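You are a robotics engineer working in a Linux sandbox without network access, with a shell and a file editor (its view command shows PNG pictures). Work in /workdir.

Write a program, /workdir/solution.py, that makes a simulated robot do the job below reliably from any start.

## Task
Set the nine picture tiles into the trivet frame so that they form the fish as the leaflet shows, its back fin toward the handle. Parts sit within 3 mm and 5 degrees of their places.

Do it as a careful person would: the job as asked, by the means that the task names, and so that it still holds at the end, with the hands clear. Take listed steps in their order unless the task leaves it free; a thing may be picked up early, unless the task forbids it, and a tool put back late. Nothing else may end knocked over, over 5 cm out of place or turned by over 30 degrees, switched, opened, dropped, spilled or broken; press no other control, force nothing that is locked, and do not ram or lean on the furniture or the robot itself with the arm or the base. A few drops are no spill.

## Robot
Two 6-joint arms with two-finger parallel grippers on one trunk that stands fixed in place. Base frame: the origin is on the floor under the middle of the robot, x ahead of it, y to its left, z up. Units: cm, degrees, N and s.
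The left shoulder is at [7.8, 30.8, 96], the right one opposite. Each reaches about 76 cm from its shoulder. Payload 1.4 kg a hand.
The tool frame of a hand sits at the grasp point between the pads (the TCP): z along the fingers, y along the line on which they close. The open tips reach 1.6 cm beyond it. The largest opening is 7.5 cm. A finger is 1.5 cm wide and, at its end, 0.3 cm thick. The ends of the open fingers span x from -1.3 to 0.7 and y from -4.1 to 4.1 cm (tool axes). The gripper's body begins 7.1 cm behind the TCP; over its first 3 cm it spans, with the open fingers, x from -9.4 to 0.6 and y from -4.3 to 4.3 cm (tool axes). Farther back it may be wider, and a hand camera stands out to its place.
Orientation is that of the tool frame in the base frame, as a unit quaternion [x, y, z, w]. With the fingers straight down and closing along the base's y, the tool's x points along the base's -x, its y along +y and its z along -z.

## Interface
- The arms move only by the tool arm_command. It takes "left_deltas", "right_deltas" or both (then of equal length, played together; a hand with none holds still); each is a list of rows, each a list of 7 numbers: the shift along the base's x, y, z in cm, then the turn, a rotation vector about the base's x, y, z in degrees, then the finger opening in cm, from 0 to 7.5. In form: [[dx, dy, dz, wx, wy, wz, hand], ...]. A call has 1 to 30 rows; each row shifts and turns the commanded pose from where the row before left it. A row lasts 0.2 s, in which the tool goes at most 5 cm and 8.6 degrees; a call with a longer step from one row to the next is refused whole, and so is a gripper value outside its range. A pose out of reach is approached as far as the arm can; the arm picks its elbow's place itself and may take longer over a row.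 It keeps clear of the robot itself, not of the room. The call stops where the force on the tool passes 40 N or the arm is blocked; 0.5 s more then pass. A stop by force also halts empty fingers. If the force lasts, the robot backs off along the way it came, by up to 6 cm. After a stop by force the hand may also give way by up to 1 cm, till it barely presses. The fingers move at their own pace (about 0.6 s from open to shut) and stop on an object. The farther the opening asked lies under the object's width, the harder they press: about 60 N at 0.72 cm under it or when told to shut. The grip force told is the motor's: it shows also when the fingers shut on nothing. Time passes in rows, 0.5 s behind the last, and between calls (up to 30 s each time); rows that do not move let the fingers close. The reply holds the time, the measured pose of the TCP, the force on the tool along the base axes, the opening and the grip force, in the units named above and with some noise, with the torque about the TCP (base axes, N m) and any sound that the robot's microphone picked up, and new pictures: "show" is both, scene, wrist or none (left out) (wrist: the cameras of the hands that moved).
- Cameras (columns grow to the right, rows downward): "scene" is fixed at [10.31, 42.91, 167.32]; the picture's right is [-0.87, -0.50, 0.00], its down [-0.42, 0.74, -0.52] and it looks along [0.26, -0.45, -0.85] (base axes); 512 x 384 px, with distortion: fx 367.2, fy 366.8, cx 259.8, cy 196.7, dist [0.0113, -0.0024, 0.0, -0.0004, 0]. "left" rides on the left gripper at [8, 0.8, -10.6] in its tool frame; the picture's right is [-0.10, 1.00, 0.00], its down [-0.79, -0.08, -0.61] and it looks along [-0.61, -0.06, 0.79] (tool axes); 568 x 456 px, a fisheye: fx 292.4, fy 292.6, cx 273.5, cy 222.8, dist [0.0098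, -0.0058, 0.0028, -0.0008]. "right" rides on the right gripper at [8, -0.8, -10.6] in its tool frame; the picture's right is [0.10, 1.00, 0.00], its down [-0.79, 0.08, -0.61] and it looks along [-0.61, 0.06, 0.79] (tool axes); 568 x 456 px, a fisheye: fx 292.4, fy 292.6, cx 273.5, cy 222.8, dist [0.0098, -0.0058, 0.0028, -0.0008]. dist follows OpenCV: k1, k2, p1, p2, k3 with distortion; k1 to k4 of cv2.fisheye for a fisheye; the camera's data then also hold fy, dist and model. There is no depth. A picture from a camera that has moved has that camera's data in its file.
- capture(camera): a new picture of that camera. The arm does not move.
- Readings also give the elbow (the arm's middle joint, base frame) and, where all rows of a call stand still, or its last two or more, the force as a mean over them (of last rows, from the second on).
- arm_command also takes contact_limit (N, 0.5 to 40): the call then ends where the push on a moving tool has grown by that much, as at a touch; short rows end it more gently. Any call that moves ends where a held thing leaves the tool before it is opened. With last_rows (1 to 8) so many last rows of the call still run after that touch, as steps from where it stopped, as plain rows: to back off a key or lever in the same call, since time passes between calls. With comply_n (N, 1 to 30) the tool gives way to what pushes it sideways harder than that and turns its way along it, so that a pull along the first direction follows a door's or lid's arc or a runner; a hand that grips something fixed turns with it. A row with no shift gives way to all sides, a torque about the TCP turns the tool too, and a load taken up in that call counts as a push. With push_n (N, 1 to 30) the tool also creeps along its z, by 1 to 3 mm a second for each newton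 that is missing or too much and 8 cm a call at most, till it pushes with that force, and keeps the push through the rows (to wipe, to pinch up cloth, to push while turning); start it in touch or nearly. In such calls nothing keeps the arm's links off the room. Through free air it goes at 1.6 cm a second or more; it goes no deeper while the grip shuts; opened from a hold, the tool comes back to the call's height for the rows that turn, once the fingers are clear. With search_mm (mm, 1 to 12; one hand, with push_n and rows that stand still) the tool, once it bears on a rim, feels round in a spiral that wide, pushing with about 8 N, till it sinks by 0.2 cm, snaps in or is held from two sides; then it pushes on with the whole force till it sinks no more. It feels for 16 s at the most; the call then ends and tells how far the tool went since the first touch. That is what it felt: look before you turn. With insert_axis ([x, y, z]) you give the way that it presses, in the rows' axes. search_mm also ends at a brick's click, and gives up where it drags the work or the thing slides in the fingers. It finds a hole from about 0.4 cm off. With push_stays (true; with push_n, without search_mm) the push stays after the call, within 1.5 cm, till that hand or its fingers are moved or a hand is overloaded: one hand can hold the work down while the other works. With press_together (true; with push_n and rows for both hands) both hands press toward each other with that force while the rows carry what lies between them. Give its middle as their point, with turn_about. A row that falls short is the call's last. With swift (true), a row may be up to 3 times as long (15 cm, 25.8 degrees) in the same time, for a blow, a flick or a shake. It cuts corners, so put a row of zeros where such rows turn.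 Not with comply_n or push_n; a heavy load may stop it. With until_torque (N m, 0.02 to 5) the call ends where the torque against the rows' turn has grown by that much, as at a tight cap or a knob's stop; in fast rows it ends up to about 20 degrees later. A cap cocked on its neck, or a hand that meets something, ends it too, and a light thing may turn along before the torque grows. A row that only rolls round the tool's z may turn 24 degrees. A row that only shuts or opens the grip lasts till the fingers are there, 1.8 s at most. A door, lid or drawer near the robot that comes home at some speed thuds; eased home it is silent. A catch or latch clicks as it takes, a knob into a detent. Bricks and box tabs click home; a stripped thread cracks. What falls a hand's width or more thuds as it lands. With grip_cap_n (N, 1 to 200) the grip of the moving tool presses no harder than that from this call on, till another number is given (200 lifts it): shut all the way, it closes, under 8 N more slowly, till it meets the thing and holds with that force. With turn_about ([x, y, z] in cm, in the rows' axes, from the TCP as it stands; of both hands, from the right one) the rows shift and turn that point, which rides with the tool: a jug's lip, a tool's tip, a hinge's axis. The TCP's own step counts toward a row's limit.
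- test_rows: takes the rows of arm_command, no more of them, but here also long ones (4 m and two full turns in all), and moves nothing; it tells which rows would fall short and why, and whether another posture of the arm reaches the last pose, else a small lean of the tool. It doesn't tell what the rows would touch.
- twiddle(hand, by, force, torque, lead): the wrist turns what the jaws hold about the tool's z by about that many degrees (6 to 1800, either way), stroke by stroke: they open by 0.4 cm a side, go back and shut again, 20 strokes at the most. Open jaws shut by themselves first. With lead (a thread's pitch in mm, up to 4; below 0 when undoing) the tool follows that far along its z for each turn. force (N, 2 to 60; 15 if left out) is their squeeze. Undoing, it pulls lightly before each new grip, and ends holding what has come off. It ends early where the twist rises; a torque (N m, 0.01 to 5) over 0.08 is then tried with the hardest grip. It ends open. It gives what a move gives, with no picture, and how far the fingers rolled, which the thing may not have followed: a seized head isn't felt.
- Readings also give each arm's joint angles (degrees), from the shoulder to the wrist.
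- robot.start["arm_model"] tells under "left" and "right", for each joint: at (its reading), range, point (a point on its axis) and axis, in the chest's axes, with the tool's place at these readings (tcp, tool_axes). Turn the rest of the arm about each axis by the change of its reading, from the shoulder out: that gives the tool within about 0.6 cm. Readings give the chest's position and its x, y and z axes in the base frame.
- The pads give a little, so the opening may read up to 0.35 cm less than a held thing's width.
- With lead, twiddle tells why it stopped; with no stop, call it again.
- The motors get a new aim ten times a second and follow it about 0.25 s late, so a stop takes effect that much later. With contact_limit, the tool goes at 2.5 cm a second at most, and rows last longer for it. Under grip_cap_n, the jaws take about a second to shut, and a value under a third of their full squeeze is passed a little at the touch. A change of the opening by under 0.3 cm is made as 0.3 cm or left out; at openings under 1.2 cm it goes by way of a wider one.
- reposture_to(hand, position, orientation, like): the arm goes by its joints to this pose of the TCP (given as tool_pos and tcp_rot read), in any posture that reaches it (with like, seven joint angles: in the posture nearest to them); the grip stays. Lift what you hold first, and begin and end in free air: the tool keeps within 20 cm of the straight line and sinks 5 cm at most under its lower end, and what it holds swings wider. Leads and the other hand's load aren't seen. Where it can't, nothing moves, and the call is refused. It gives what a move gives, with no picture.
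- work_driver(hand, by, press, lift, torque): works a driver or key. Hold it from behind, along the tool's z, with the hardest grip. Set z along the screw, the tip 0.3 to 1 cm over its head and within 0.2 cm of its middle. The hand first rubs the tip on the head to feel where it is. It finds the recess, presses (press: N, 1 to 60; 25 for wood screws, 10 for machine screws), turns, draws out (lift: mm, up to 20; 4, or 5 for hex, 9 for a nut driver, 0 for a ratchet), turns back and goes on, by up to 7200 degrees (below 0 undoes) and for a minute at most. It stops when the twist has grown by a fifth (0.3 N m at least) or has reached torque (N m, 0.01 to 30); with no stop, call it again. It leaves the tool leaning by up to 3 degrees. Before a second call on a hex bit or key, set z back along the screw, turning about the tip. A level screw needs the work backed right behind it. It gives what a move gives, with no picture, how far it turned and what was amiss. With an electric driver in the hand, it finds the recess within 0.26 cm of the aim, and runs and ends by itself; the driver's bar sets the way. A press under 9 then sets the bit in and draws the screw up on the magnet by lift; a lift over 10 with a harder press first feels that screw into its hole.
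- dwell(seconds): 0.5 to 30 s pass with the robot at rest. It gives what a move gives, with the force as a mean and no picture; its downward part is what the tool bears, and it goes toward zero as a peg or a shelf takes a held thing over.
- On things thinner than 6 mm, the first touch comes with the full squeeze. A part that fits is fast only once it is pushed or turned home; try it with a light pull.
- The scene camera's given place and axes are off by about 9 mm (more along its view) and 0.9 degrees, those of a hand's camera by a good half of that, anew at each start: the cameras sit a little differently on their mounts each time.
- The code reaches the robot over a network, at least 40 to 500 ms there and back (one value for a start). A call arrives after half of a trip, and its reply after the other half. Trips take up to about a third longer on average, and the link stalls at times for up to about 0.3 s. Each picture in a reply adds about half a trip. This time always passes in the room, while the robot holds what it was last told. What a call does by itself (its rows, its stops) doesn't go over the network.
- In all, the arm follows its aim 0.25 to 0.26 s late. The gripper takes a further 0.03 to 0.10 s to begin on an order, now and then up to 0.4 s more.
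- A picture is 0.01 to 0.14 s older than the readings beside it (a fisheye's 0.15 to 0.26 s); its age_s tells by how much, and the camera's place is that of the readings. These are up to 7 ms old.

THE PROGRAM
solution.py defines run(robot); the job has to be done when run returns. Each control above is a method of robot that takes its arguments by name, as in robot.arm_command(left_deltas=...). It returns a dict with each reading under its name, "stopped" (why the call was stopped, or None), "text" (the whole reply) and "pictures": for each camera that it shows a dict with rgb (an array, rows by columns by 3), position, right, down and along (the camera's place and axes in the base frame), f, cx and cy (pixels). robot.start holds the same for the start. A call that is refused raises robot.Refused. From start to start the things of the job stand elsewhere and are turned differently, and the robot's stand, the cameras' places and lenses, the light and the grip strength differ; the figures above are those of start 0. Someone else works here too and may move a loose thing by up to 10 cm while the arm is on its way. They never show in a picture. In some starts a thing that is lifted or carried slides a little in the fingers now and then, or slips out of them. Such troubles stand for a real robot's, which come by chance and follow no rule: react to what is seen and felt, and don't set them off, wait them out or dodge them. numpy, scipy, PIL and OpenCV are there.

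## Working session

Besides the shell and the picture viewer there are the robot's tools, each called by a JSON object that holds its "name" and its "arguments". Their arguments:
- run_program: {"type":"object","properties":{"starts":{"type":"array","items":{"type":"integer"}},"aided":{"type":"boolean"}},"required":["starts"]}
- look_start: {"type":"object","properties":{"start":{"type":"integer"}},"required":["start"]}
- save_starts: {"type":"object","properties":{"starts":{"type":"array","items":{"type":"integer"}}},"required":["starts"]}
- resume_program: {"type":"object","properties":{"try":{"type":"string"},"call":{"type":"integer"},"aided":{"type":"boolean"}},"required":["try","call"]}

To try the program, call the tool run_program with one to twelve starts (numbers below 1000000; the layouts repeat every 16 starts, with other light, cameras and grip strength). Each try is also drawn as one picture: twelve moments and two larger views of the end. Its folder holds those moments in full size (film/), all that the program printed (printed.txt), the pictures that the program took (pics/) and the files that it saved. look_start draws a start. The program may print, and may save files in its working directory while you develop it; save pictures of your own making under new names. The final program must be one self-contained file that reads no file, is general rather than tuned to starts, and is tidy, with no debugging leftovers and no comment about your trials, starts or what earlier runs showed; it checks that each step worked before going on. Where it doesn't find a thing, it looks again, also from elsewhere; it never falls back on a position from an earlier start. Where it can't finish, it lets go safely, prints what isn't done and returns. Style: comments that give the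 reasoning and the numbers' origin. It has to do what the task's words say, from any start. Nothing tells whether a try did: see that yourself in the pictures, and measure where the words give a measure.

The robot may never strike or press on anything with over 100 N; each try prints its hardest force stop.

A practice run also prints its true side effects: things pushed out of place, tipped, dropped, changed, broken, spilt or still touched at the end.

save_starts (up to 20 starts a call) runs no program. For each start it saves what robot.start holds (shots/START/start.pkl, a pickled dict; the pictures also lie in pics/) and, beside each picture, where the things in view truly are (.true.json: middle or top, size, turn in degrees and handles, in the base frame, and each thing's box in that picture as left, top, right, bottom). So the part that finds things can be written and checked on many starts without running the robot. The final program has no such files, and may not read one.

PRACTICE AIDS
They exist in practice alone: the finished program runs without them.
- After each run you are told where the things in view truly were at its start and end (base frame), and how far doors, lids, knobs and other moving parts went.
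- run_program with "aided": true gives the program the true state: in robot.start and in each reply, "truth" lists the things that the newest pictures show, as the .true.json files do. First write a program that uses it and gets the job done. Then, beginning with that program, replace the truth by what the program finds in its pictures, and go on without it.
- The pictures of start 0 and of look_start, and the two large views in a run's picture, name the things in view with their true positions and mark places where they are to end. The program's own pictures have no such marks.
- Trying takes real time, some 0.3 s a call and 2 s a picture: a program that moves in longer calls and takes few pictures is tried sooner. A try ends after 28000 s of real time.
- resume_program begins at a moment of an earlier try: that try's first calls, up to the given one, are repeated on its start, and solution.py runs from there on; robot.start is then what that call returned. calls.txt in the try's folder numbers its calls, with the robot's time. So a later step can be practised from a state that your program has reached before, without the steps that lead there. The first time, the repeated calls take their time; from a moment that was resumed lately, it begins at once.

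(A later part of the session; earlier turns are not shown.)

```bash
cd /workdir && cat src/p2_see.py
```

```text
# --------------------------------------------------------------------------------- vision
class View:
    """A picture of a hand's fisheye camera and the pose it was taken from."""

    def __init__(self, picture, camera):
        self.rgb = np.asarray(picture['rgb'], np.float32)
        self.camera = camera
        self.focal = np.array([picture['f'], picture['fy']])
        self.centre = np.array([picture['cx'], picture['cy']])
        self.lens = np.r_[np.asarray(picture['dist'])[::-1], 1.0].astype(np.float32)
        # The table is the brightest large surface in sight.
        pixels = self.rgb[::4, ::4].reshape(-1, 3)
        brightness = pixels.min(1)
        low, high = np.percentile(brightness, (75, 95))
        self.white = np.maximum(pixels[(brightness >= low) & (brightness <= high)].mean(0), 1)
        self.rgb = self.rgb / self.white

    def project(self, thing, points):
        """The pixels of points that are given in a thing's axes."""
        points = np.asarray(points)
        x, y, z = apply(inv(self.camera) @ thing, points.reshape(-1, 3)).T.astype(np.float32, 'C')
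        radius = np.sqrt(x * x + y * y) + 1e-9
        angle = np.arctan2(radius, z)
        bend = angle * np.polyval(self.lens, np.minimum(angle, 1.4) ** 2) / radius
        (fx, fy), (cx, cy) = self.focal, self.centre
        return np.stack([x * bend * fx + cx, y * bend * fy + cy], -1).reshape(*points.shape[:-1], 2)

    def rays(self, pixels):
        """Unit directions in the camera's axes."""
        p = (np.asarray(pixels) - self.centre) / self.focal
        bent = norm(p, axis=-1, keepdims=True) + 1e-9
        angle = bent
        for _ in range(5):
            angle = bent / np.polyval(self.lens, angle ** 2)
        return np.concatenate([p / bent * np.sin(angle), np.cos(angle)], -1)

    def shows(self, pixels):
        """Which pixels lie in the picture and inside the lens's circle of light."""
        (x, y), (height, width) = np.moveaxis(pixels, -1, 0), self.rgb.shape[:2]
        return ((x > 1) & (y > 1) & (x < width - 2) & (y < height - 2)
                & ((x - self.centre[0]) ** 2 + (y - self.centre[1]) ** 2 < 300 ** 2))

    def colours(self, pixels):
        """Colours at a 2-d array of pixels, as shares of the table's white."""
        return cv2.remap(self.rgb, pixels.astype(np.float32), None, cv2.INTER_LINEAR,
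                         borderMode=cv2.BORDER_REPLICATE)

    def from_above(self, plane, points):
        """The plane's colours at a grid of its points, and where the picture shows them."""
        pixels = self.project(plane, points)
        return self.colours(pixels), self.shows(pixels)


def grid(half_x, half_y, scale):
    """Points of a plane, scale to the cm, laid out like a picture: x up, y left."""
    axes = [((n - 1) / 2 - np.arange(n)) / scale
            for n in (round(2 * half_x * scale), round(2 * half_y * scale))]
    x, y = np.meshgrid(*axes, indexing='ij')
    return np.stack([x, y, np.zeros_like(x)], -1)


def blurred(image, sigma_down, sigma_across=None):
    return cv2.GaussianBlur(image, (0, 0), sigmaX=sigma_across or sigma_down, sigmaY=sigma_down)


def shrunk(image, factor):
    return cv2.resize(image, None, fx=1 / factor, fy=1 / factor, interpolation=cv2.INTER_AREA)


SCALE, MARGIN = 20, 1.1     # tiles are compared at 20 points a cm, with this much around them
TILE_GRID = grid(HALF + MARGIN, HALF + MARGIN, SCALE)


def draw_tiles():
    """For each tile, on TILE_GRID: how much of its colour, of dark ink and of white ink."""
    canvas = np.zeros((round(6 * HALF * 10 * SCALE),) * 2, np.uint8)
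    fine = len(canvas) / CANVAS
    dark, white = 1, 2

    def dots(points):
        return np.round(np.asarray(points) * fine - 0.5).astype(np.int32)

    def line(ink, width, points):
        along = np.r_[0, np.cumsum(norm(np.diff(points, axis=0), axis=1))]
        curve = CubicSpline(along, points)(np.linspace(0, along[-1], 40))
        cv2.polylines(canvas, [dots(curve)], False, ink, round(width * fine))

    def oval(ink, middle, half_axes):
        turn = np.linspace(0, 2 * np.pi, 60)
        cv2.fillPoly(canvas, [dots(middle + np.c_[np.cos(turn), np.sin(turn)] * half_axes)], ink)

    for corners in FINS:
        cv2.fillPoly(canvas, [dots(corners)], white)
        cv2.polylines(canvas, [dots(corners)], True, dark, round(FIN_BORDER * fine))
    for width, points in DARK_LINES:
        line(dark, width, points)
    for width, points in WHITE_LINES:
        line(white, width, points)
    for middle, radius, border in RINGS:
        oval(dark, middle, radius + border / 2)
        oval(white, middle, radius - border / 2)
    for middle, half_axes in SPOTS:
        oval(dark, middle, half_axes)
    layers = np.stack([shrunk((canvas == ink).astype(np.float32), 10) for ink in range(3)], -1)
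    pieces = [piece for row in np.split(layers, 3) for piece in np.split(row, 3, axis=1)]
    pad = round(MARGIN * SCALE)
    return {name: np.pad(piece, ((pad, pad), (pad, pad), (0, 0)))
            for name, piece in zip(TILES, pieces)}


LAYERS = draw_tiles()


def contrasts(rgb):
    """Brightness and two colour differences; shadows change these two least."""
    return (rgb @ np.array([[0.3, 1, 0.5], [0.5, -1, 0.5], [0.2, 0, -1]])).astype(np.float32)


class Matcher:
    """Weighted sums of an image's channels under a mask, for all places of the mask at once."""

    def __init__(self, *channels):
        self.shape = channels[0].shape
        self.size = [fft.next_fast_len(n, True) for n in self.shape]
        self.spectra = fft.rfft2(np.array(channels, np.float32), self.size)

    def sums(self, mask, channels):
        product = self.spectra[channels] * fft.rfft2(mask.astype(np.float32), self.size).conj()
        rows, columns = np.subtract(self.shape, mask.shape[-2:]) + 1
        return fft.irfft2(product, self.size)[..., :rows, :columns]


def peaks(score, yaws, points, count, least):
    """The best places of score[yaw, row, column] that lie apart, as poses in the plane."""
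    best, found = score.max(0), []
    while len(found) < count and best.max() > least:
        at = np.unravel_index(best.argmax(), best.shape)
        found.append(level(*points[at], yaws[score[(slice(None), *at)].argmax()]))
        best[norm(points - points[at], axis=-1) < 2.5] = -np.inf
    return found


def guess_tiles(view, name, plane, half_x, half_y, on_table=True):
    """Rough poses of a tile in a stretch of a plane, by matching its picture from above.

    On the table, the white round the tile is matched too; elsewhere only the tile itself.
    """
    scale, size, yaws = 4, len(TILE_GRID), range(0, 360, 12)
    border = HALF + MARGIN - 0.5 / scale
    fine, shown = view.from_above(plane, grid(half_x + border, half_y + border, 2 * scale))
    image = np.moveaxis(contrasts(shrunk(np.where(shown[..., None], fine, 0.85), 2)), -1, 0)
    matcher = Matcher(*image, (image ** 2).sum(0))
    layers = blurred(LAYERS[name], 0.1 * SCALE)
    picture = layers @ np.array([COLOURS[name], [DARK_INK] * 3, [WHITE_INK] * 3])
    # Next to a tile the table lies in its shadow.
    picture = contrasts(picture + 0.85 * (1 - layers.sum(-1, keepdims=True)))
    weight = np.where(abs(TILE_GRID).max(-1) < HALF - 0.1, 1.0, 0.5 * on_table)
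    weight *= norm(TILE_GRID, axis=-1) < HALF + MARGIN
    scores = []
    for yaw in yaws:
        turn = cv2.getRotationMatrix2D(((size - 1) / 2,) * 2, yaw, 1)
        mask, model = (shrunk(cv2.warpAffine(a, turn, (size, size)), SCALE // scale) for a in (weight, picture))
        mask, model = mask / mask.sum(), np.moveaxis(model, -1, 0)
        usual = (model * mask).sum((1, 2), keepdims=True)
        variety = ((model - usual) ** 2 * mask).sum()
        *means, square = matcher.sums(mask, [0, 1, 2, 3])
        common = matcher.sums((model - usual) * mask, [0, 1, 2]).sum(0)
        spread = np.maximum(square - np.square(means).sum(0), 0.5 * variety)
        scores.append(common / np.sqrt(spread * variety) - norm((means - usual)[1:], axis=0)
                      - 0.5 * abs(means[0] - usual[0]))
    points = grid(*np.divide(scores[0].shape, 2 * scale), scale)
    guess_tiles.dbg = np.max(scores)  # dev
    return [plane @ guess for guess in peaks(np.array(scores), yaws, points, 2, 0.15)]


def fit_edges(view, start, slack, reaches, edges, rate):
    """Refine a thing's pose by its edges, looking fewer pixels to each side every time.

    slack: how far (cm, degrees) each of the pose's six numbers may be from start.
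    edges(pose) gives points on level edges and the way outward at each.
    rate(pose, points, profiles) gives, along colour profiles across those edges, how steeply
    the colour changes and how well the colours on both sides suit the edge.
    Returns the pose, its covariance, and which points were in view, found and met the fit.
    """
    thing, prior = start, 1 / np.square(slack)
    for reach in reaches:
        points, outward = edges(thing)
        pixels = view.project(thing, points)
        along = view.project(thing, points + 0.1 * np.cross(outward, (0, 0, 1))) - pixels
        along /= norm(along, axis=1, keepdims=True) + 1e-9
        across = along[:, ::-1] * (1, -1)
        across *= np.sign(((view.project(thing, points + 0.1 * outward) - pixels) * across)
                          .sum(1, keepdims=True))
        steps = np.arange(-reach - 3, reach + 3.1, 0.25)
        line = pixels[:, None] + steps[:, None] * across[:, None]
        profiles = np.mean([view.colours(line + k * along[:, None]) for k in (-1.2, 0, 1.2)], 0)
        rise, suits = rate(thing, points, profiles)
        # Once an edge is clear at all, suiting and being near count for more than strength.
        rating = (np.minimum(rise, 0.05 + 0.1 * rise) * suits * (1 - 0.4 * abs(steps) / reach)
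                  * view.shows(line) * (abs(steps) <= reach))
        rating[:, 1:-1] *= (rise[:, 1:-1] > rise[:, :-2]) & (rise[:, 1:-1] >= rise[:, 2:])
        rows, at = np.arange(len(points)), np.clip(rating.argmax(1), 1, len(steps) - 2)
        found = rating[rows, at] > 0.012
        before, peak, after = (rise[rows, at + k] for k in (-1, 0, 1))
        offset = steps[at] + 0.125 * (before - after) / np.where(found, before - 2 * peak + after, 1)
        jacobian = np.stack([((view.project(thing @ from_vector(d), points) - pixels) * across).sum(1)
                             for d in 0.1 * np.eye(6)], 1) / 0.1
        change = np.zeros(6)
        for spread in np.maximum(reach * np.array([2, 1, 0.5, 0.3, 0.2, 0.2]), 0.5):
            # Points along one edge share their errors: each counts as good to 1.4 pixels only.
            weighted = jacobian.T * (0.5 * found / (1 + ((jacobian @ change - offset) / spread) ** 2))
            information = weighted @ jacobian + np.diag(prior)
            change = np.linalg.solve(information,
                                     weighted @ offset - prior * to_vector(inv(start) @ thing))
        thing = thing @ from_vector(change)
    fit_edges.dbg = pixels + offset[:, None] * across, abs(jacobian @ change - offset)  # dev
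    near = abs(jacobian @ change - offset) < np.maximum(0.8, 0.06 * norm(jacobian[:, :3], axis=1))
    return thing, inv(information), view.shows(pixels), found, found & near


def steepness(profiles):
    """The change per pixel along profiles that are sampled in quarter pixels."""
    return 4 * gaussian_filter1d(profiles, 2.5, axis=1, order=1)


def colour_border(name):
    """Points round a tile's own colour, at its rim and at the ink, and the way out at each."""
    soft = blurred(LAYERS[name][..., 0], 0.04 * SCALE)
    slope = np.stack([*np.gradient(soft), np.zeros_like(soft)], -1)
    steep = norm(slope, axis=-1)
    # Corners and the narrow ends of lines have no clear way out; they are less steep.
    on_border = (abs(soft - 0.5) < 0.26) & (steep > 0.75 * np.median(steep[abs(soft - 0.5) < 0.26]))
    outward = slope[on_border] / steep[on_border, None]
    points = TILE_GRID[on_border] + outward * ((soft - 0.5) / (steep + 1e-9) / SCALE)[on_border, None]
    chosen = np.unique(np.floor(points / 0.15 + 0.25), axis=0, return_index=True)[1]
    return points[chosen], outward[chosen]


BORDERS = {name: colour_border(name) for name in TILES}


def fit_tile(view, name, start, slack=(1.5, 8.0), reaches=(9, 6, 4, 3, 2, 2)):
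    """A tile's pose near start, and how well the picture bears out its drawing there (0 to 1).

    slack: how far (cm, degrees) its height and its tilt may be from those of start.
    """
    plain = blurred(LAYERS[name][..., 0], 0.2 * SCALE)[::4, ::4] > 0.9

    def rate(tile, points, profiles):
        # The hand's shadow may take two thirds of the light from one end of the tile, so its
        # colour is scaled by the brightness of the plain parts near each point.
        colours = view.from_above(tile, TILE_GRID[::4, ::4])[0][plain]
        usual = np.median(colours, axis=0)
        hue = colours / (colours.sum(1, keepdims=True) + 0.01) - usual / (usual.sum() + 0.01)
        nearness = np.exp(-2 * cdist(points, TILE_GRID[::4, ::4][plain], 'sqeuclidean')) / (1 + (norm(hue, axis=1) / 0.04) ** 4)
        light = (nearness @ colours.sum(1) / nearness.sum(1) / (usual.sum() + 0.01))[:, None]
        strange = (norm(contrasts(profiles - light[..., None] * usual) * (0.5, 1, 1), axis=-1)
                   / (0.1 + 0.12 * np.ptp(usual)))
        inner, outer = np.roll(strange, 10, axis=1), np.roll(strange, -5, axis=1)
        return norm(steepness(profiles), axis=-1) / 1.5, (outer > inner) / (1 + inner ** 4)

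    tile, _, shown, found, agree = fit_edges(view, start, (3, 3, slack[0], slack[1], slack[1], 30),
                                             reaches, lambda _: BORDERS[name], rate)
    if shown.mean() < 0.7 or agree.sum() < 30:
        return tile, 0.0
    # The drawing is compared as coarsely as the picture shows it, and without the shading.
    pixel = 1 / norm(view.project(tile, np.eye(3)[:2]) - view.project(tile, np.zeros(3)), axis=1)
    colours, in_view = view.from_above(tile, TILE_GRID)
    inner = in_view & (abs(TILE_GRID[..., :2]) < HALF - np.minimum(0.05 + 1.5 * pixel, 0.5)).all(-1)
    drawn = blurred(LAYERS[name], *np.hypot(0.04, 0.7 * pixel) * SCALE) @ [np.mean(COLOURS[name]), DARK_INK, WHITE_INK]
    detail = [(a / (blurred(a * inner, 0.6 * SCALE) + 1e-9) * blurred(1.0 * inner, 0.6 * SCALE))[inner]
              for a in (drawn, blurred(colours.mean(-1), 0.04 * SCALE))]
    fit_tile.dbg = shown, found, agree  # dev
    near_ink = blurred(LAYERS[name][..., 1:].sum(-1), 0.25 * SCALE)[inner] > 0.05
    (a, common), (_, b) = np.cov(detail, aweights=0.15 + near_ink)
    return tile, common / np.sqrt(a * b + 1e-12) * agree.sum() / shown.sum()
```

```bash
cd /workdir && cat src/p2b_frame.py src/p2c_tips.py src/p3_arm.py
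```

```text
def woodness(rgb):
    """1 for the frame's brown, whatever its brightness, fading to 0 for other hues."""
    red, green, blue = np.moveaxis(rgb, -1, 0)
    strength = (red - blue) / (red + green + blue + 0.2)
    hue = (red - green) / np.maximum(red - blue, 0.02)
    return np.clip((strength - 0.04) / 0.04, 0, 1) * np.clip((0.45 - abs(hue - 0.58)) / 0.15, 0, 1)


def guess_frame(view, plane, half_x, half_y):
    """The rough pose of the frame, up to quarter turns: a brown square ring on the bare table."""
    scale, border = 2, 15
    colours, shown = view.from_above(plane @ level(z=RIM_TOP - 0.4),
                                     grid(half_x + border, half_y + border, 2 * scale))
    matcher = Matcher(shrunk((woodness(colours) - 0.5) * shown, 2))
    yaws, scores = range(-45, 45, 6), []
    for yaw in yaws:
        reach = abs(apply(level(yaw=-yaw), grid(border, border, scale))).max(-1)
        ring = (reach < FRAME_HALF) * np.where(reach > FRAME_HALF - 2, 1.0, 0.3)
        around = (reach > FRAME_HALF) & (reach < FRAME_HALF + 2.5)
        scores.append(matcher.sums(ring / ring.sum() - around / around.sum(), 0))
    points = grid(*np.divide(scores[0].shape, 2 * scale), scale)
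    return [plane @ guess for guess in peaks(np.array(scores), yaws, points, 2, 0.2)]


def frame_edges(eye):
    """Points on the frame's edges as seen from eye, with the way from brown to light at each.

    These are the outline against the table and both flanks of the four pale ribs.
    """
    points, outward = [], []
    for quarter in range(4):
        turn = level(yaw=90 * quarter)
        x, _, z = apply(inv(turn), eye)
        along = np.arange(-8.4, 8.5, 0.3)
        edges = [(FRAME_HALF, 0.0 if x > FRAME_HALF else RIM_TOP, 1,
                  along[abs(along) > HANDLE_HALF + 1] if quarter == 0 else along)]
        for side in (-1, 1):
            # The outline of a rib's roof is its eaves or its ridge, whichever sticks out.
            eaves, ridge = (PITCH / 2 + side * RIB_HALF, RIB_EAVES), (PITCH / 2, RIB_TOP)
            outline = max(eaves, ridge, key=lambda p: side * (p[0] - x) / (z - p[1]))
            edges.append((*outline, -side,
                          along[(abs(abs(along) - PITCH / 2) > 0.7) & (abs(along) < 6.8)]))
        for across, height, sign, places in edges:
            points.append(apply(turn, [(across, y, height) for y in places]))
            outward.append(np.tile(sign * turn[:3, 0], (len(places), 1)))
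    return np.concatenate(points), np.concatenate(outward)


def hidden_by(tile, points, eye, grown=0.2):
    """Which points lie behind a tile, seen from eye."""
    eye, points = apply(inv(tile), eye), apply(inv(tile), points)
    corners = np.array([(-HALF - grown, -HALF - grown, -THICK), (HALF + grown, HALF + grown, grown)])
    crossings = (corners[:, None] - eye) / (points - eye + 1e-9)
    enters, leaves = crossings.min(0).max(1), crossings.max(0).min(1)
    return (enters < leaves) & (enters < 1)


def fit_frame(view, start, seated=(), others=(), slack=6.0, reaches=(14, 10, 7, 4, 3, 3)):
    """The frame's pose near start and its covariance, or None if the picture doesn't bear it out.

    seated (names) and others (poses) are the tiles that may hide parts of it.
    slack: how many degrees it may seem tilted, because the camera's pose is off.
    """
    def unhidden(frame, points):
        eye = apply(inv(frame), view.camera[:3, 3])
        tiles = [pocket(name) for name in seated] + [inv(frame) @ other for other in others]
        return ~np.any([hidden_by(tile, points, eye) for tile in tiles] + [np.zeros(len(points))], 0)

    def edges(frame):
        points, outward = frame_edges(apply(inv(frame), view.camera[:3, 3]))
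        free = unhidden(frame, points)
        return points[free], outward[free]

    def rate(_, points, profiles):
        # Blue tells brown from pale best. A rib is too thin to ask for no brown beyond it.
        wood, outline = woodness(profiles), abs(points[:, :2]).max(1, keepdims=True) > RIM_INSIDE
        return (steepness(profiles[..., 2]),
                np.roll(wood, 12, axis=1) * (1 - outline * np.roll(wood, -12, axis=1)))

    frame, covariance, _, found, agree = fit_edges(view, start, (3, 3, slack / 3, slack, slack, 10),
                                                   reaches, edges, rate)
    fit_frame.dbg = (fit_edges.dbg[0], found, agree, fit_edges.dbg[1])  # dev
    # The ribs alone also fit one pocket further on, so the rim must not show bare table.
    middle = (FRAME_HALF + RIM_INSIDE) / 2
    rim = np.concatenate([apply(level(yaw=yaw), [(middle, y, RIM_TOP) for y in np.arange(-8, 8.1, 0.5)])
                          for yaw in range(0, 360, 90)])
    colours, shown = view.from_above(frame, rim[None])
    shown &= unhidden(frame, rim)
    bare = shown & (woodness(colours) < 0.2) & (colours.min(-1) > 0.55)
    fit_frame.bare = bare.sum() / max(shown.sum(), 1)  # dev
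    if agree.sum() < max(40, 0.7 * found.sum()) or bare.sum() > 0.15 * shown.sum() or tilt_of(frame) > 2 * slack:
        return None
    return frame, covariance


def handle_side(view, frame):
    """How brown each quarter turn of the frame's pose is where the handle would be."""
    patch = level((FRAME_HALF + HANDLE_END) / 2 + 0.4, 0, RIM_TOP - 0.5)
    looks = [view.from_above(frame @ level(yaw=90 * quarter) @ patch, grid(0.8, 1.2, 4))
             for quarter in range(4)]
    return np.array([(woodness(colours) * shown).mean() for colours, shown in looks])


def find_mount(views, mount, opening):
    """Where the camera really sits on its hand, from the fingertips in its pictures.

    views were taken with the same opening; mount is the camera's given pose in the tool's axes.
    The fingers are what stays dark in all of them. Returns None if a tip isn't clear.
    """
    zoom, half = 4, 40
    view = views[0]
    tool = view.camera @ inv(mount)
    brightest = np.max([v.rgb.max(-1) for v in views], 0)
    tips = np.array([(TIP_NEAR, side * (opening + TIP_THICK) / 2, TIP_END) for side in (-1, 1)])
    rays = []
    for expected in view.project(tool, tips):
        corner = np.round(expected).astype(int) - half
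        window = brightest[corner[1]:corner[1] + 2 * half, corner[0]:corner[0] + 2 * half]
        window = cv2.resize(window, None, fx=zoom, fy=zoom, interpolation=cv2.INTER_CUBIC)
        # The fingers come up from the bottom of the picture.
        dark = window < np.percentile(window[-4 * zoom:], 5) + 0.2
        labels = cv2.connectedComponents(dark.astype(np.uint8))[1]
        rows, columns = np.nonzero(dark & (labels == np.bincount(labels[-1][dark[-1]], minlength=1).argmax()))
        if not len(rows):
            return None
        end = columns[rows < rows.min() + 3 * zoom]
        if np.ptp(end) > 10 * zoom:
            return None
        rays.append(mount[:3, :3] @ view.rays(corner + (np.array([end.mean(), rows.min()]) + 0.5) / zoom - 0.5))
    # The camera lies on both lines that run from the tips back along these rays.
    across = [np.eye(3) - np.outer(ray, ray) for ray in rays]
    place = np.linalg.solve(sum(across), sum(a @ tip for a, tip in zip(across, tips)))
    return pose(mount[:3, :3], place) if norm(place - mount[:3, 3]) < 2.0 else None


def find_leaflet(views_of_hands, frame):
    """The leaflet's pose, by its six dark pictures on white, or None. It faces the frame."""
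    dark = [(up + 0.7 * half * i, left + 0.7 * half * j, 0)
            for up, left, half in LEAFLET_PICTURES for i in (-1, 0, 1) for j in (-1, 0, 1)]
    white = [(up + 3 * i, left + (half + 1.5) * j, 0)
             for up, left, half in LEAFLET_PICTURES for i in (-1, 0, 1) for j in (-1, 1)]
    white += [(0.9, left + 3 * j, 0) for _, left, _ in LEAFLET_PICTURES[3:] for j in (-1, 0, 1)]
    points = apply(from_vector([0, 0, 0, 0, -LEAFLET_SLOPE, 0]), dark + white)
    signs = np.r_[-np.ones(len(dark)), np.ones(len(white))]
    images = []
    for views in views_of_hands:
        hand = cv2.dilate((np.max([v.rgb.max(-1) for v in views], 0) < 0.5).astype(np.uint8), np.ones((9, 9)))
        images += [(v, np.clip((blurred(v.rgb.min(-1), 1.5) - 0.52) / 0.2, -1, 1) * (1 - hand)) for v in views]
    best = level(frame[0, 3] + 25, frame[1, 3], TABLE)
    for half, scale, turns in ((27, 0.75, range(-30, 31, 6)), (2, 2.5, range(-5, 6))):
        places = grid(half, half, scale).reshape(-1, 3) + best[:3, 3]
        scores = np.zeros((len(turns), len(places)))
        for score, turn in zip(scores, turns):
            spots = places[:, None] + apply(level(yaw=yaw_of(best) + turn), points)
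            for view, image in images:
                score += cv2.remap(image.astype(np.float32), view.project(np.eye(4), spots).astype(np.float32),
                                   None, cv2.INTER_LINEAR) @ signs / len(signs)
        turn, place = np.nonzero(scores >= scores.max() - 0.02)
        best = level(*places[place].mean(0), yaw_of(best) + np.take(turns, turn).mean())
    find_leaflet.dbg = scores.max()  # dev
    return best if scores.max() > 1.0 else None


# ------------------------------------------------------------------------------- the arms
class Trouble(Exception):
    """A step did not work as planned; another look may help."""


class GiveUp(Exception):
    """Nothing is left to try."""


def hand_pose(x, y, z, yaw, lean):
    """A hand with its fingers down, tipped forward by lean; at yaw 0 its camera trails along -x."""
    return level(x, y, z, yaw) @ from_vector([0, 0, 0, 0, 180 - lean, 0])


def raised(matrix, height):
    return level(z=height) @ matrix


class Arm:
    """One arm. All poses are true ones: the readings with the joint offsets added."""

    ROW_SHIFT, ROW_TURN = 3.5, 8.0      # a little under what a row may do
    MOST_LAG = 1.6      # in free air the tool rests within a cm of its aim; each cm more is about 6 N

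    def __init__(self, hand, robot, readings):
        self.hand, self.robot, self.readings = hand, robot, readings
        self.offsets = np.zeros(6)
        self.opening = WIDE_OPEN
        self.aim = self.read()[:3, 3]       # the sum of all orders, which the tool trails
        picture = readings['pictures'][hand]
        axes = Rotation.from_matrix(np.column_stack([picture[k] for k in ('right', 'down', 'along')]))
        self.mount = inv(self.read()) @ pose(axes.as_matrix(), picture['position'])

    def read(self):
        return pose(Rotation.from_quat(self.readings[self.hand + '_tcp_rot']).as_matrix(),
                    self.readings[self.hand + '_tool_pos'])

    def tool(self):
        return shifted_joints(self.hand, self.read(), self.offsets)

    def holds(self):
        """Whether the fingers stand on a tile's width. The pads give by up to 0.35 cm."""
        return self.opening == SQUEEZE and abs(self.readings[self.hand + '_opening'] - 2 * HALF + 0.1) < 0.4

    def strain(self, tools):
        """For poses: 0 well inside the arm's range, 1 at the end of what it can use, more beyond."""
        joints, spare = joints_of(self.hand, tools)
        joints = joints - self.offsets
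        degrees_left = np.minimum(joints - JOINT_LOW, JOINT_HIGH - joints).min(-1)
        return np.maximum(np.maximum((15 - degrees_left) / 13, (4 - spare) / 3.6), 0)

    def line(self, start, end):
        """Poses a row apart from start to end, turning the way round that the wrist can."""
        first, last = joints_of(self.hand, np.array([start, end]))[0]
        by_joints = (last - first)[[0, 5]].sum()
        turn = by_joints + (yaw_of(end @ inv(start)) - by_joints + 180) % 360 - 180
        tip = to_vector(level(yaw=-turn) @ end @ inv(start))[3:]
        shift = (end - start)[:3, 3]
        count = int(max(norm(shift) / self.ROW_SHIFT, (abs(turn) + norm(tip)) / self.ROW_TURN)) + 1
        return np.array([pose((level(yaw=t * turn) @ from_vector(np.r_[0, 0, 0, t * tip]) @ start)[:3, :3],
                              start[:3, 3] + t * shift) for t in np.arange(1, count + 1) / count])

    def rows(self, path):
        """The rows that lead from where the hand is along these poses."""
        read = [self.read()] + [shifted_joints(self.hand, tool, -self.offsets) for tool in path]
        return [[*map(float, (b - a)[:3, 3]), *map(float, to_vector(b @ inv(a))[3:]), self.opening]
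                for a, b in zip(read, read[1:])]

    def send(self, rows):
        """Plays rows; returns why the call was stopped, if it was."""
        for first in range(0, len(rows), 30):
            part = rows[first:first + 30]
            try:
                self.readings.update(self.robot.arm_command(**{self.hand + '_deltas': part}))
            except self.robot.Refused as refusal:
                return str(refusal)
            self.aim = self.aim + np.sum(part, 0)[:3]
            stopped = 'out of reach' if 'as far as' in self.readings['text'] else self.readings['stopped']
            if stopped:
                self.aim = self.read()[:3, 3]
                return stopped
        return None

    def lag(self):
        return self.aim - self.read()[:3, 3]

    def relax(self):
        """Takes the aim back to where the tool is, so that it no longer presses on anything."""
        count = int(norm(self.lag()) / self.ROW_SHIFT) + 1
        self.send([[*map(float, -self.lag() / count), 0.0, 0.0, 0.0, self.opening]] * count)

    def follow(self, path):
        stopped = self.send(self.rows(path))
        if not stopped and norm(self.lag()) > self.MOST_LAG:
            stopped = 'something is in its way'
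            self.relax()
        if stopped:
            raise Trouble(f'the {self.hand} hand was stopped: {stopped}')

    def move(self, target):
        self.follow(self.line(self.tool(), target))

    def settle(self, target, across, height, turn=1.0, tries=10):
        """Creeps to a pose until it is within these tolerances; returns whether it is.

        The joints' friction swallows a few millimetres of each order and then gives all at once,
        so each step takes only a part of what is missing.
        """
        for _ in range(tries):
            tool = self.tool()
            shift, twist = (target - tool)[:3, 3], to_vector(target @ inv(tool))[3:]
            if norm(shift[:2]) < across and abs(shift[2]) < height and norm(twist) < turn:
                return True
            share = max(0.7, 1 - 0.3 / norm(shift))
            part = pose((from_vector(np.r_[0, 0, 0, share * twist]) @ tool)[:3, :3], tool[:3, 3] + share * shift)
            self.move(part)
        return False

    def set_fingers(self, opening):
        self.opening = opening
        self.send([[0.0] * 6 + [opening]] * 2)

    def picture(self):
        """A picture at rest: the arm still swings when a move returns, and pictures are 0.2 s old."""
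        for _ in range(4):
            before = self.read()
            self.readings.update(self.robot.dwell(seconds=0.5))
            if norm((self.read() - before)[:3, 3]) < 0.15:
                break
        self.readings.update(self.robot.capture(camera=self.hand))
        return self.readings['pictures'][self.hand]

    def look(self):
        return View(self.picture(), self.tool() @ self.mount)
```

```bash
cd /workdir && cat src/p4_plan.py
```

```text
# ------------------------------------------------------------------------------- planning
WIDE_OPEN = 7.5
APPROACH = 6.3      # 0.75 cm of room at each side of a tile
SQUEEZE = 4.1       # about the full grip force
RELEASE = 5.6
DEPTH = 0.7         # how far the fingertips reach down a tile's sides
HOVER = 4.5         # over a lying tile; a carried one then clears the seated ones by 1.8 cm

# Ways to grip a tile: each side; leaning forward, which reaches further; in the middle or
# nearer to the camera, which does too. Upright and in the middle is best.
WAYS = list(itertools.product(range(0, 360, 90), range(0, 46, 5), (0.0, 1.2)))
GRIPS = np.array([level(yaw=side) @ hand_pose(-0.4 - back, 0, -DEPTH, 0, lean) @ level(-TIP_NEAR, 0, -TIP_END)
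                  for side, lean, back in WAYS])
# A leaning hand's camera sees the tile edge-on and misjudges its distance. That matters little
# when picking and much over the pocket: rather than lean by 35 degrees there, grip anew.
PICK_COSTS = np.array([(lean / 35) ** 2 + 0.25 * back for _, lean, back in WAYS])
PLACE_COSTS = np.array([(lean / 24) ** 3 + 0.25 * back for _, lean, back in WAYS])
REGRIP_COST = 2.0
FAR_SIDE = 28.0     # how far a hand may reach across the middle and stay clear of the parked one

# The hand's outline in the tool's axes: the fingertips, open and shut, then body, wrist and camera.
FINGERTIPS = np.array([(x, side * y, TIP_END) for x in (TIP_NEAR, TIP_FAR) for side in (-1, 1)
                       for y in (APPROACH / 2, APPROACH / 2 + 0.45)])
SHUT_TIPS = np.array([(x, y, z) for y in (-0.35, 0.35)
                      for x, z in ((TIP_NEAR, TIP_END), (TIP_FAR, TIP_END), (TIP_NEAR, TIP_END - 0.5))])
HAND_BODY = np.array([(x, side * y, z) for side in (-1, 1) for x, y, z in (
    (0.6, 3.6, 1.6), (-9.4, 4.3, -7.1), (-9.4, 4.5, -11), (0.6, 6, -6), (-8, 4, -22),
    (7, 2.5, -8), (10, 2.5, -11), (8, 2.5, -13))])


def box_distance(thing, points, low, high):
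    """How far points are from a box in a thing's axes; below 0 inside it."""
    local = apply(inv(thing), points)
    return np.maximum(low - local, local - high).max(-1)


def points_of(tools, outline):
    return outline @ tools[..., :3, :3].swapaxes(-1, -2) + tools[..., None, :3, 3]


class Table:
    """The map of the things on the table, which is taken as level and at its known height."""

    def __init__(self, frame, leaflet):
        self.frame, self.leaflet = frame, leaflet
        self.loose = {}         # name: pose, as last seen
        self.seated = []        # names
        self.spots = None       # where a tile's top may be when it is laid down in between

    def home(self, name):
        return self.frame @ pocket(name)

    def others(self, name):
        return [tile for other, tile in self.loose.items() if other != name]

    def room_to_leaflet(self, tools):
        if self.leaflet is None:
            return np.full(tools.shape[:-2], 99.0)
        x, y, z = np.moveaxis(points_of(inv(self.leaflet) @ tools, HAND_BODY), -1, 0)
        slope = np.radians(LEAFLET_SLOPE)
        return np.max([z * np.cos(slope) - x * np.sin(slope), abs(y) - LEAFLET_HALF,
                       z - LEAFLET_TOP, x - LEAFLET_DEPTH], 0).min(-1)

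    def room_to_things(self, points, name):
        """The distance of points from the frame and from all tiles but this one."""
        boxes = [(self.frame, (-FRAME_HALF, -FRAME_HALF, -9), (FRAME_HALF, FRAME_HALF, RIM_TOP)),
                 (self.frame, (0, -HANDLE_HALF, -9), (HANDLE_END, HANDLE_HALF, RIM_TOP))]
        boxes += [(tile, (-HALF, -HALF, -9), (HALF, HALF, 0))
                  for tile in self.others(name) + [self.home(other) for other in self.seated]]
        return np.min([box_distance(thing, points, low, high) for thing, low, high in boxes], 0)

    def cost(self, arm, tools, most_strain=0.85):
        """How awkward poses are for an arm; infinite if out of range, at the leaflet or the other arm."""
        costs, usable = np.full(tools.shape[:-2], np.inf), arm.strain(tools) < most_strain
        tools = tools[usable]
        strain = np.maximum(arm.strain(tools), arm.strain(raised(tools, HOVER)))
        room = np.minimum(self.room_to_leaflet(tools), FAR_SIDE + SIDES[arm.hand] * tools[:, 1, 3])
        costs[usable] = np.where((strain < most_strain) & (room > 1.65 - most_strain),
                                 2 * strain ** 2 + np.maximum(3 - room, 0), np.inf)
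        return costs

    def pick_costs(self, arms, name, tile):
        """For each arm, the cost of each grip on a tile that lies there."""
        tools = tile @ GRIPS
        fingers = self.room_to_things(points_of(tools, FINGERTIPS), name).min(-1)
        body = self.room_to_things(points_of(tools, HAND_BODY[2:]), name).min(-1)
        crowding = np.where((fingers > 0.1) & (body > 0.5), 2 * np.maximum(0.6 - fingers, 0), np.inf)
        return np.array([self.cost(arm, tools) + crowding + PICK_COSTS for arm in arms])

    def find_spots(self, views):
        """Notes the places with 4 cm of table all round: white in most pictures, or under known things."""
        points = apply(level(*self.frame[:3, 3]) @ level(2), grid(20, 38, 1))
        votes = sum(shown * np.where(colours.min(-1) > 0.72, 1.0, -0.7)
                    for colours, shown in (view.from_above(np.eye(4), points) for view in views))
        table = (votes > 0) | (self.room_to_things(points, None) < 2)
        if self.leaflet is not None:
            table &= box_distance(self.leaflet, points, (0, -LEAFLET_HALF, -9), (99, LEAFLET_HALF, 9)) > 1
        room = cv2.distanceTransform(np.pad(table, 1).astype(np.uint8), cv2.DIST_L2, 5)[1:-1, 1:-1]
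        self.find_spots.__func__.dbg = votes, table  # dev
        self.spots = points[::2, ::2][room[::2, ::2] > 4] + (0, 0, THICK)

    def free_spots(self, name):
        """Poses in which a tile could be laid down with room for the fingers all round."""
        spots = self.spots[self.room_to_things(self.spots - (0, 0, 1), name) > APPROACH / 2 + 1.4]
        return np.reshape([level(*spot, yaw) for spot in spots for yaw in range(0, 360, 15)], (-1, 4, 4))

    def nearest_spot(self, arm, name, held):
        """Where an arm can best lay down the tile that it holds."""
        spots = self.free_spots(name)
        tools = spots @ inv(held)
        costs = self.cost(arm, tools) + 0.1 * norm(tools - arm.tool(), axis=(1, 2))
        if not np.isfinite(costs).any():
            raise Trouble(f'there is no room to lay the {name} tile down')
        return spots[costs.argmin()]

    def viewpoints(self, arms, point):
        """Two arms' poses, from different sides, whose pictures show 12 cm round a point."""
        yaws, leans = np.array(list(itertools.product(range(0, 360, 20), range(0, 46, 15)))).T
        # The free part of the picture has its middle on a line just in front of the fingertips.
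        tools = np.array([hand_pose(*point[:2], TABLE + THICK, yaw, lean) @ level(-2.5, 0, -17)
                          for yaw, lean in zip(yaws, leans)])
        costs = np.array([self.cost(arm, tools) + (leans / 30) ** 2 + 0.2 * arm.strain(tools)
                          + 0.01 * norm(tools[:, :3, 3] - arm_base(arm.hand), axis=1) for arm in arms])
        for _ in range(2):
            arm, best = np.unravel_index(costs.argmin(), costs.shape)
            if np.isfinite(costs[arm, best]):
                yield arms[arm], tools[best]
            costs[:, np.cos(np.radians(yaws - yaws[best])) > 0.6] = np.inf

    def route(self, arm, start, end):
        """A path that stays in range and off the leaflet: straight, or drawn in toward the shoulder."""
        def drawn_in(tool, radius):
            away = (tool[:3, 3] - arm_base(arm.hand)) * (1, 1, 0)
            return level(*away * min(radius / norm(away) - 1, 0)) @ tool

        least_room = min(2.5, self.room_to_leaflet(np.array([start, end])).min() - 0.1)
        most_strain = max(0.9, arm.strain(np.array([start, end])).max() + 0.01)
        for radii in ((), (44, None), (None, 44), (44, 44), (36, 36)):
            stops = [drawn_in(tool, radius) for tool, radius in zip((start, end), radii) if radius]
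            path = np.concatenate([arm.line(a, b) for a, b in zip([start] + stops, stops + [end])])
            if arm.strain(path).max() < most_strain and self.room_to_leaflet(path).min() > least_room:
                return path
        raise Trouble(f'no clear way for the {arm.hand} hand')

    def plan(self, arms, name, failed):
        """The next transfer for a tile: (arm, index of the grip, spot), with spot None for its pocket.

        A tile that no single grip takes to its pocket is laid down in between, where it can be
        taken again by another side or by the other hand. failed counts the grips that went wrong.
        """
        places = np.array([self.cost(arm, self.home(name) @ GRIPS) + PLACE_COSTS for arm in arms])
        picks = self.pick_costs(arms, name, self.loose[name])
        picks += [[0.5 * failed.count((arm.hand, way[0])) ** 2 for way in WAYS] for arm in arms]
        costs, spot = picks + places, None
        if costs.min() > REGRIP_COST:
            spots = self.free_spots(name)
            there = np.stack([self.cost(arm, spots[:, None] @ GRIPS) for arm in arms], 1)
            first = picks + there + REGRIP_COST + 0.01 * norm((spots - self.loose[name])[:, None, None, :3, 3], axis=-1)
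            # The room for the second grip takes long to work out, so the likeliest spots come first.
            least = first.min((1, 2)) + (there + PICK_COSTS + places).min((1, 2))
            for k in least.argsort()[:300]:
                if least[k] >= costs.min():
                    break
                total = first[k] + (self.pick_costs(arms, name, spots[k]) + places).min()
                if total.min() < costs.min():
                    costs, spot = total, spots[k]
        arm, way = np.unravel_index(costs.argmin(), costs.shape)
        if not np.isfinite(costs.min()):
            raise Trouble(f'no hand can take the {name} tile to its place')
        self.dbg = costs.min()  # dev
        return arms[arm], way, spot
```

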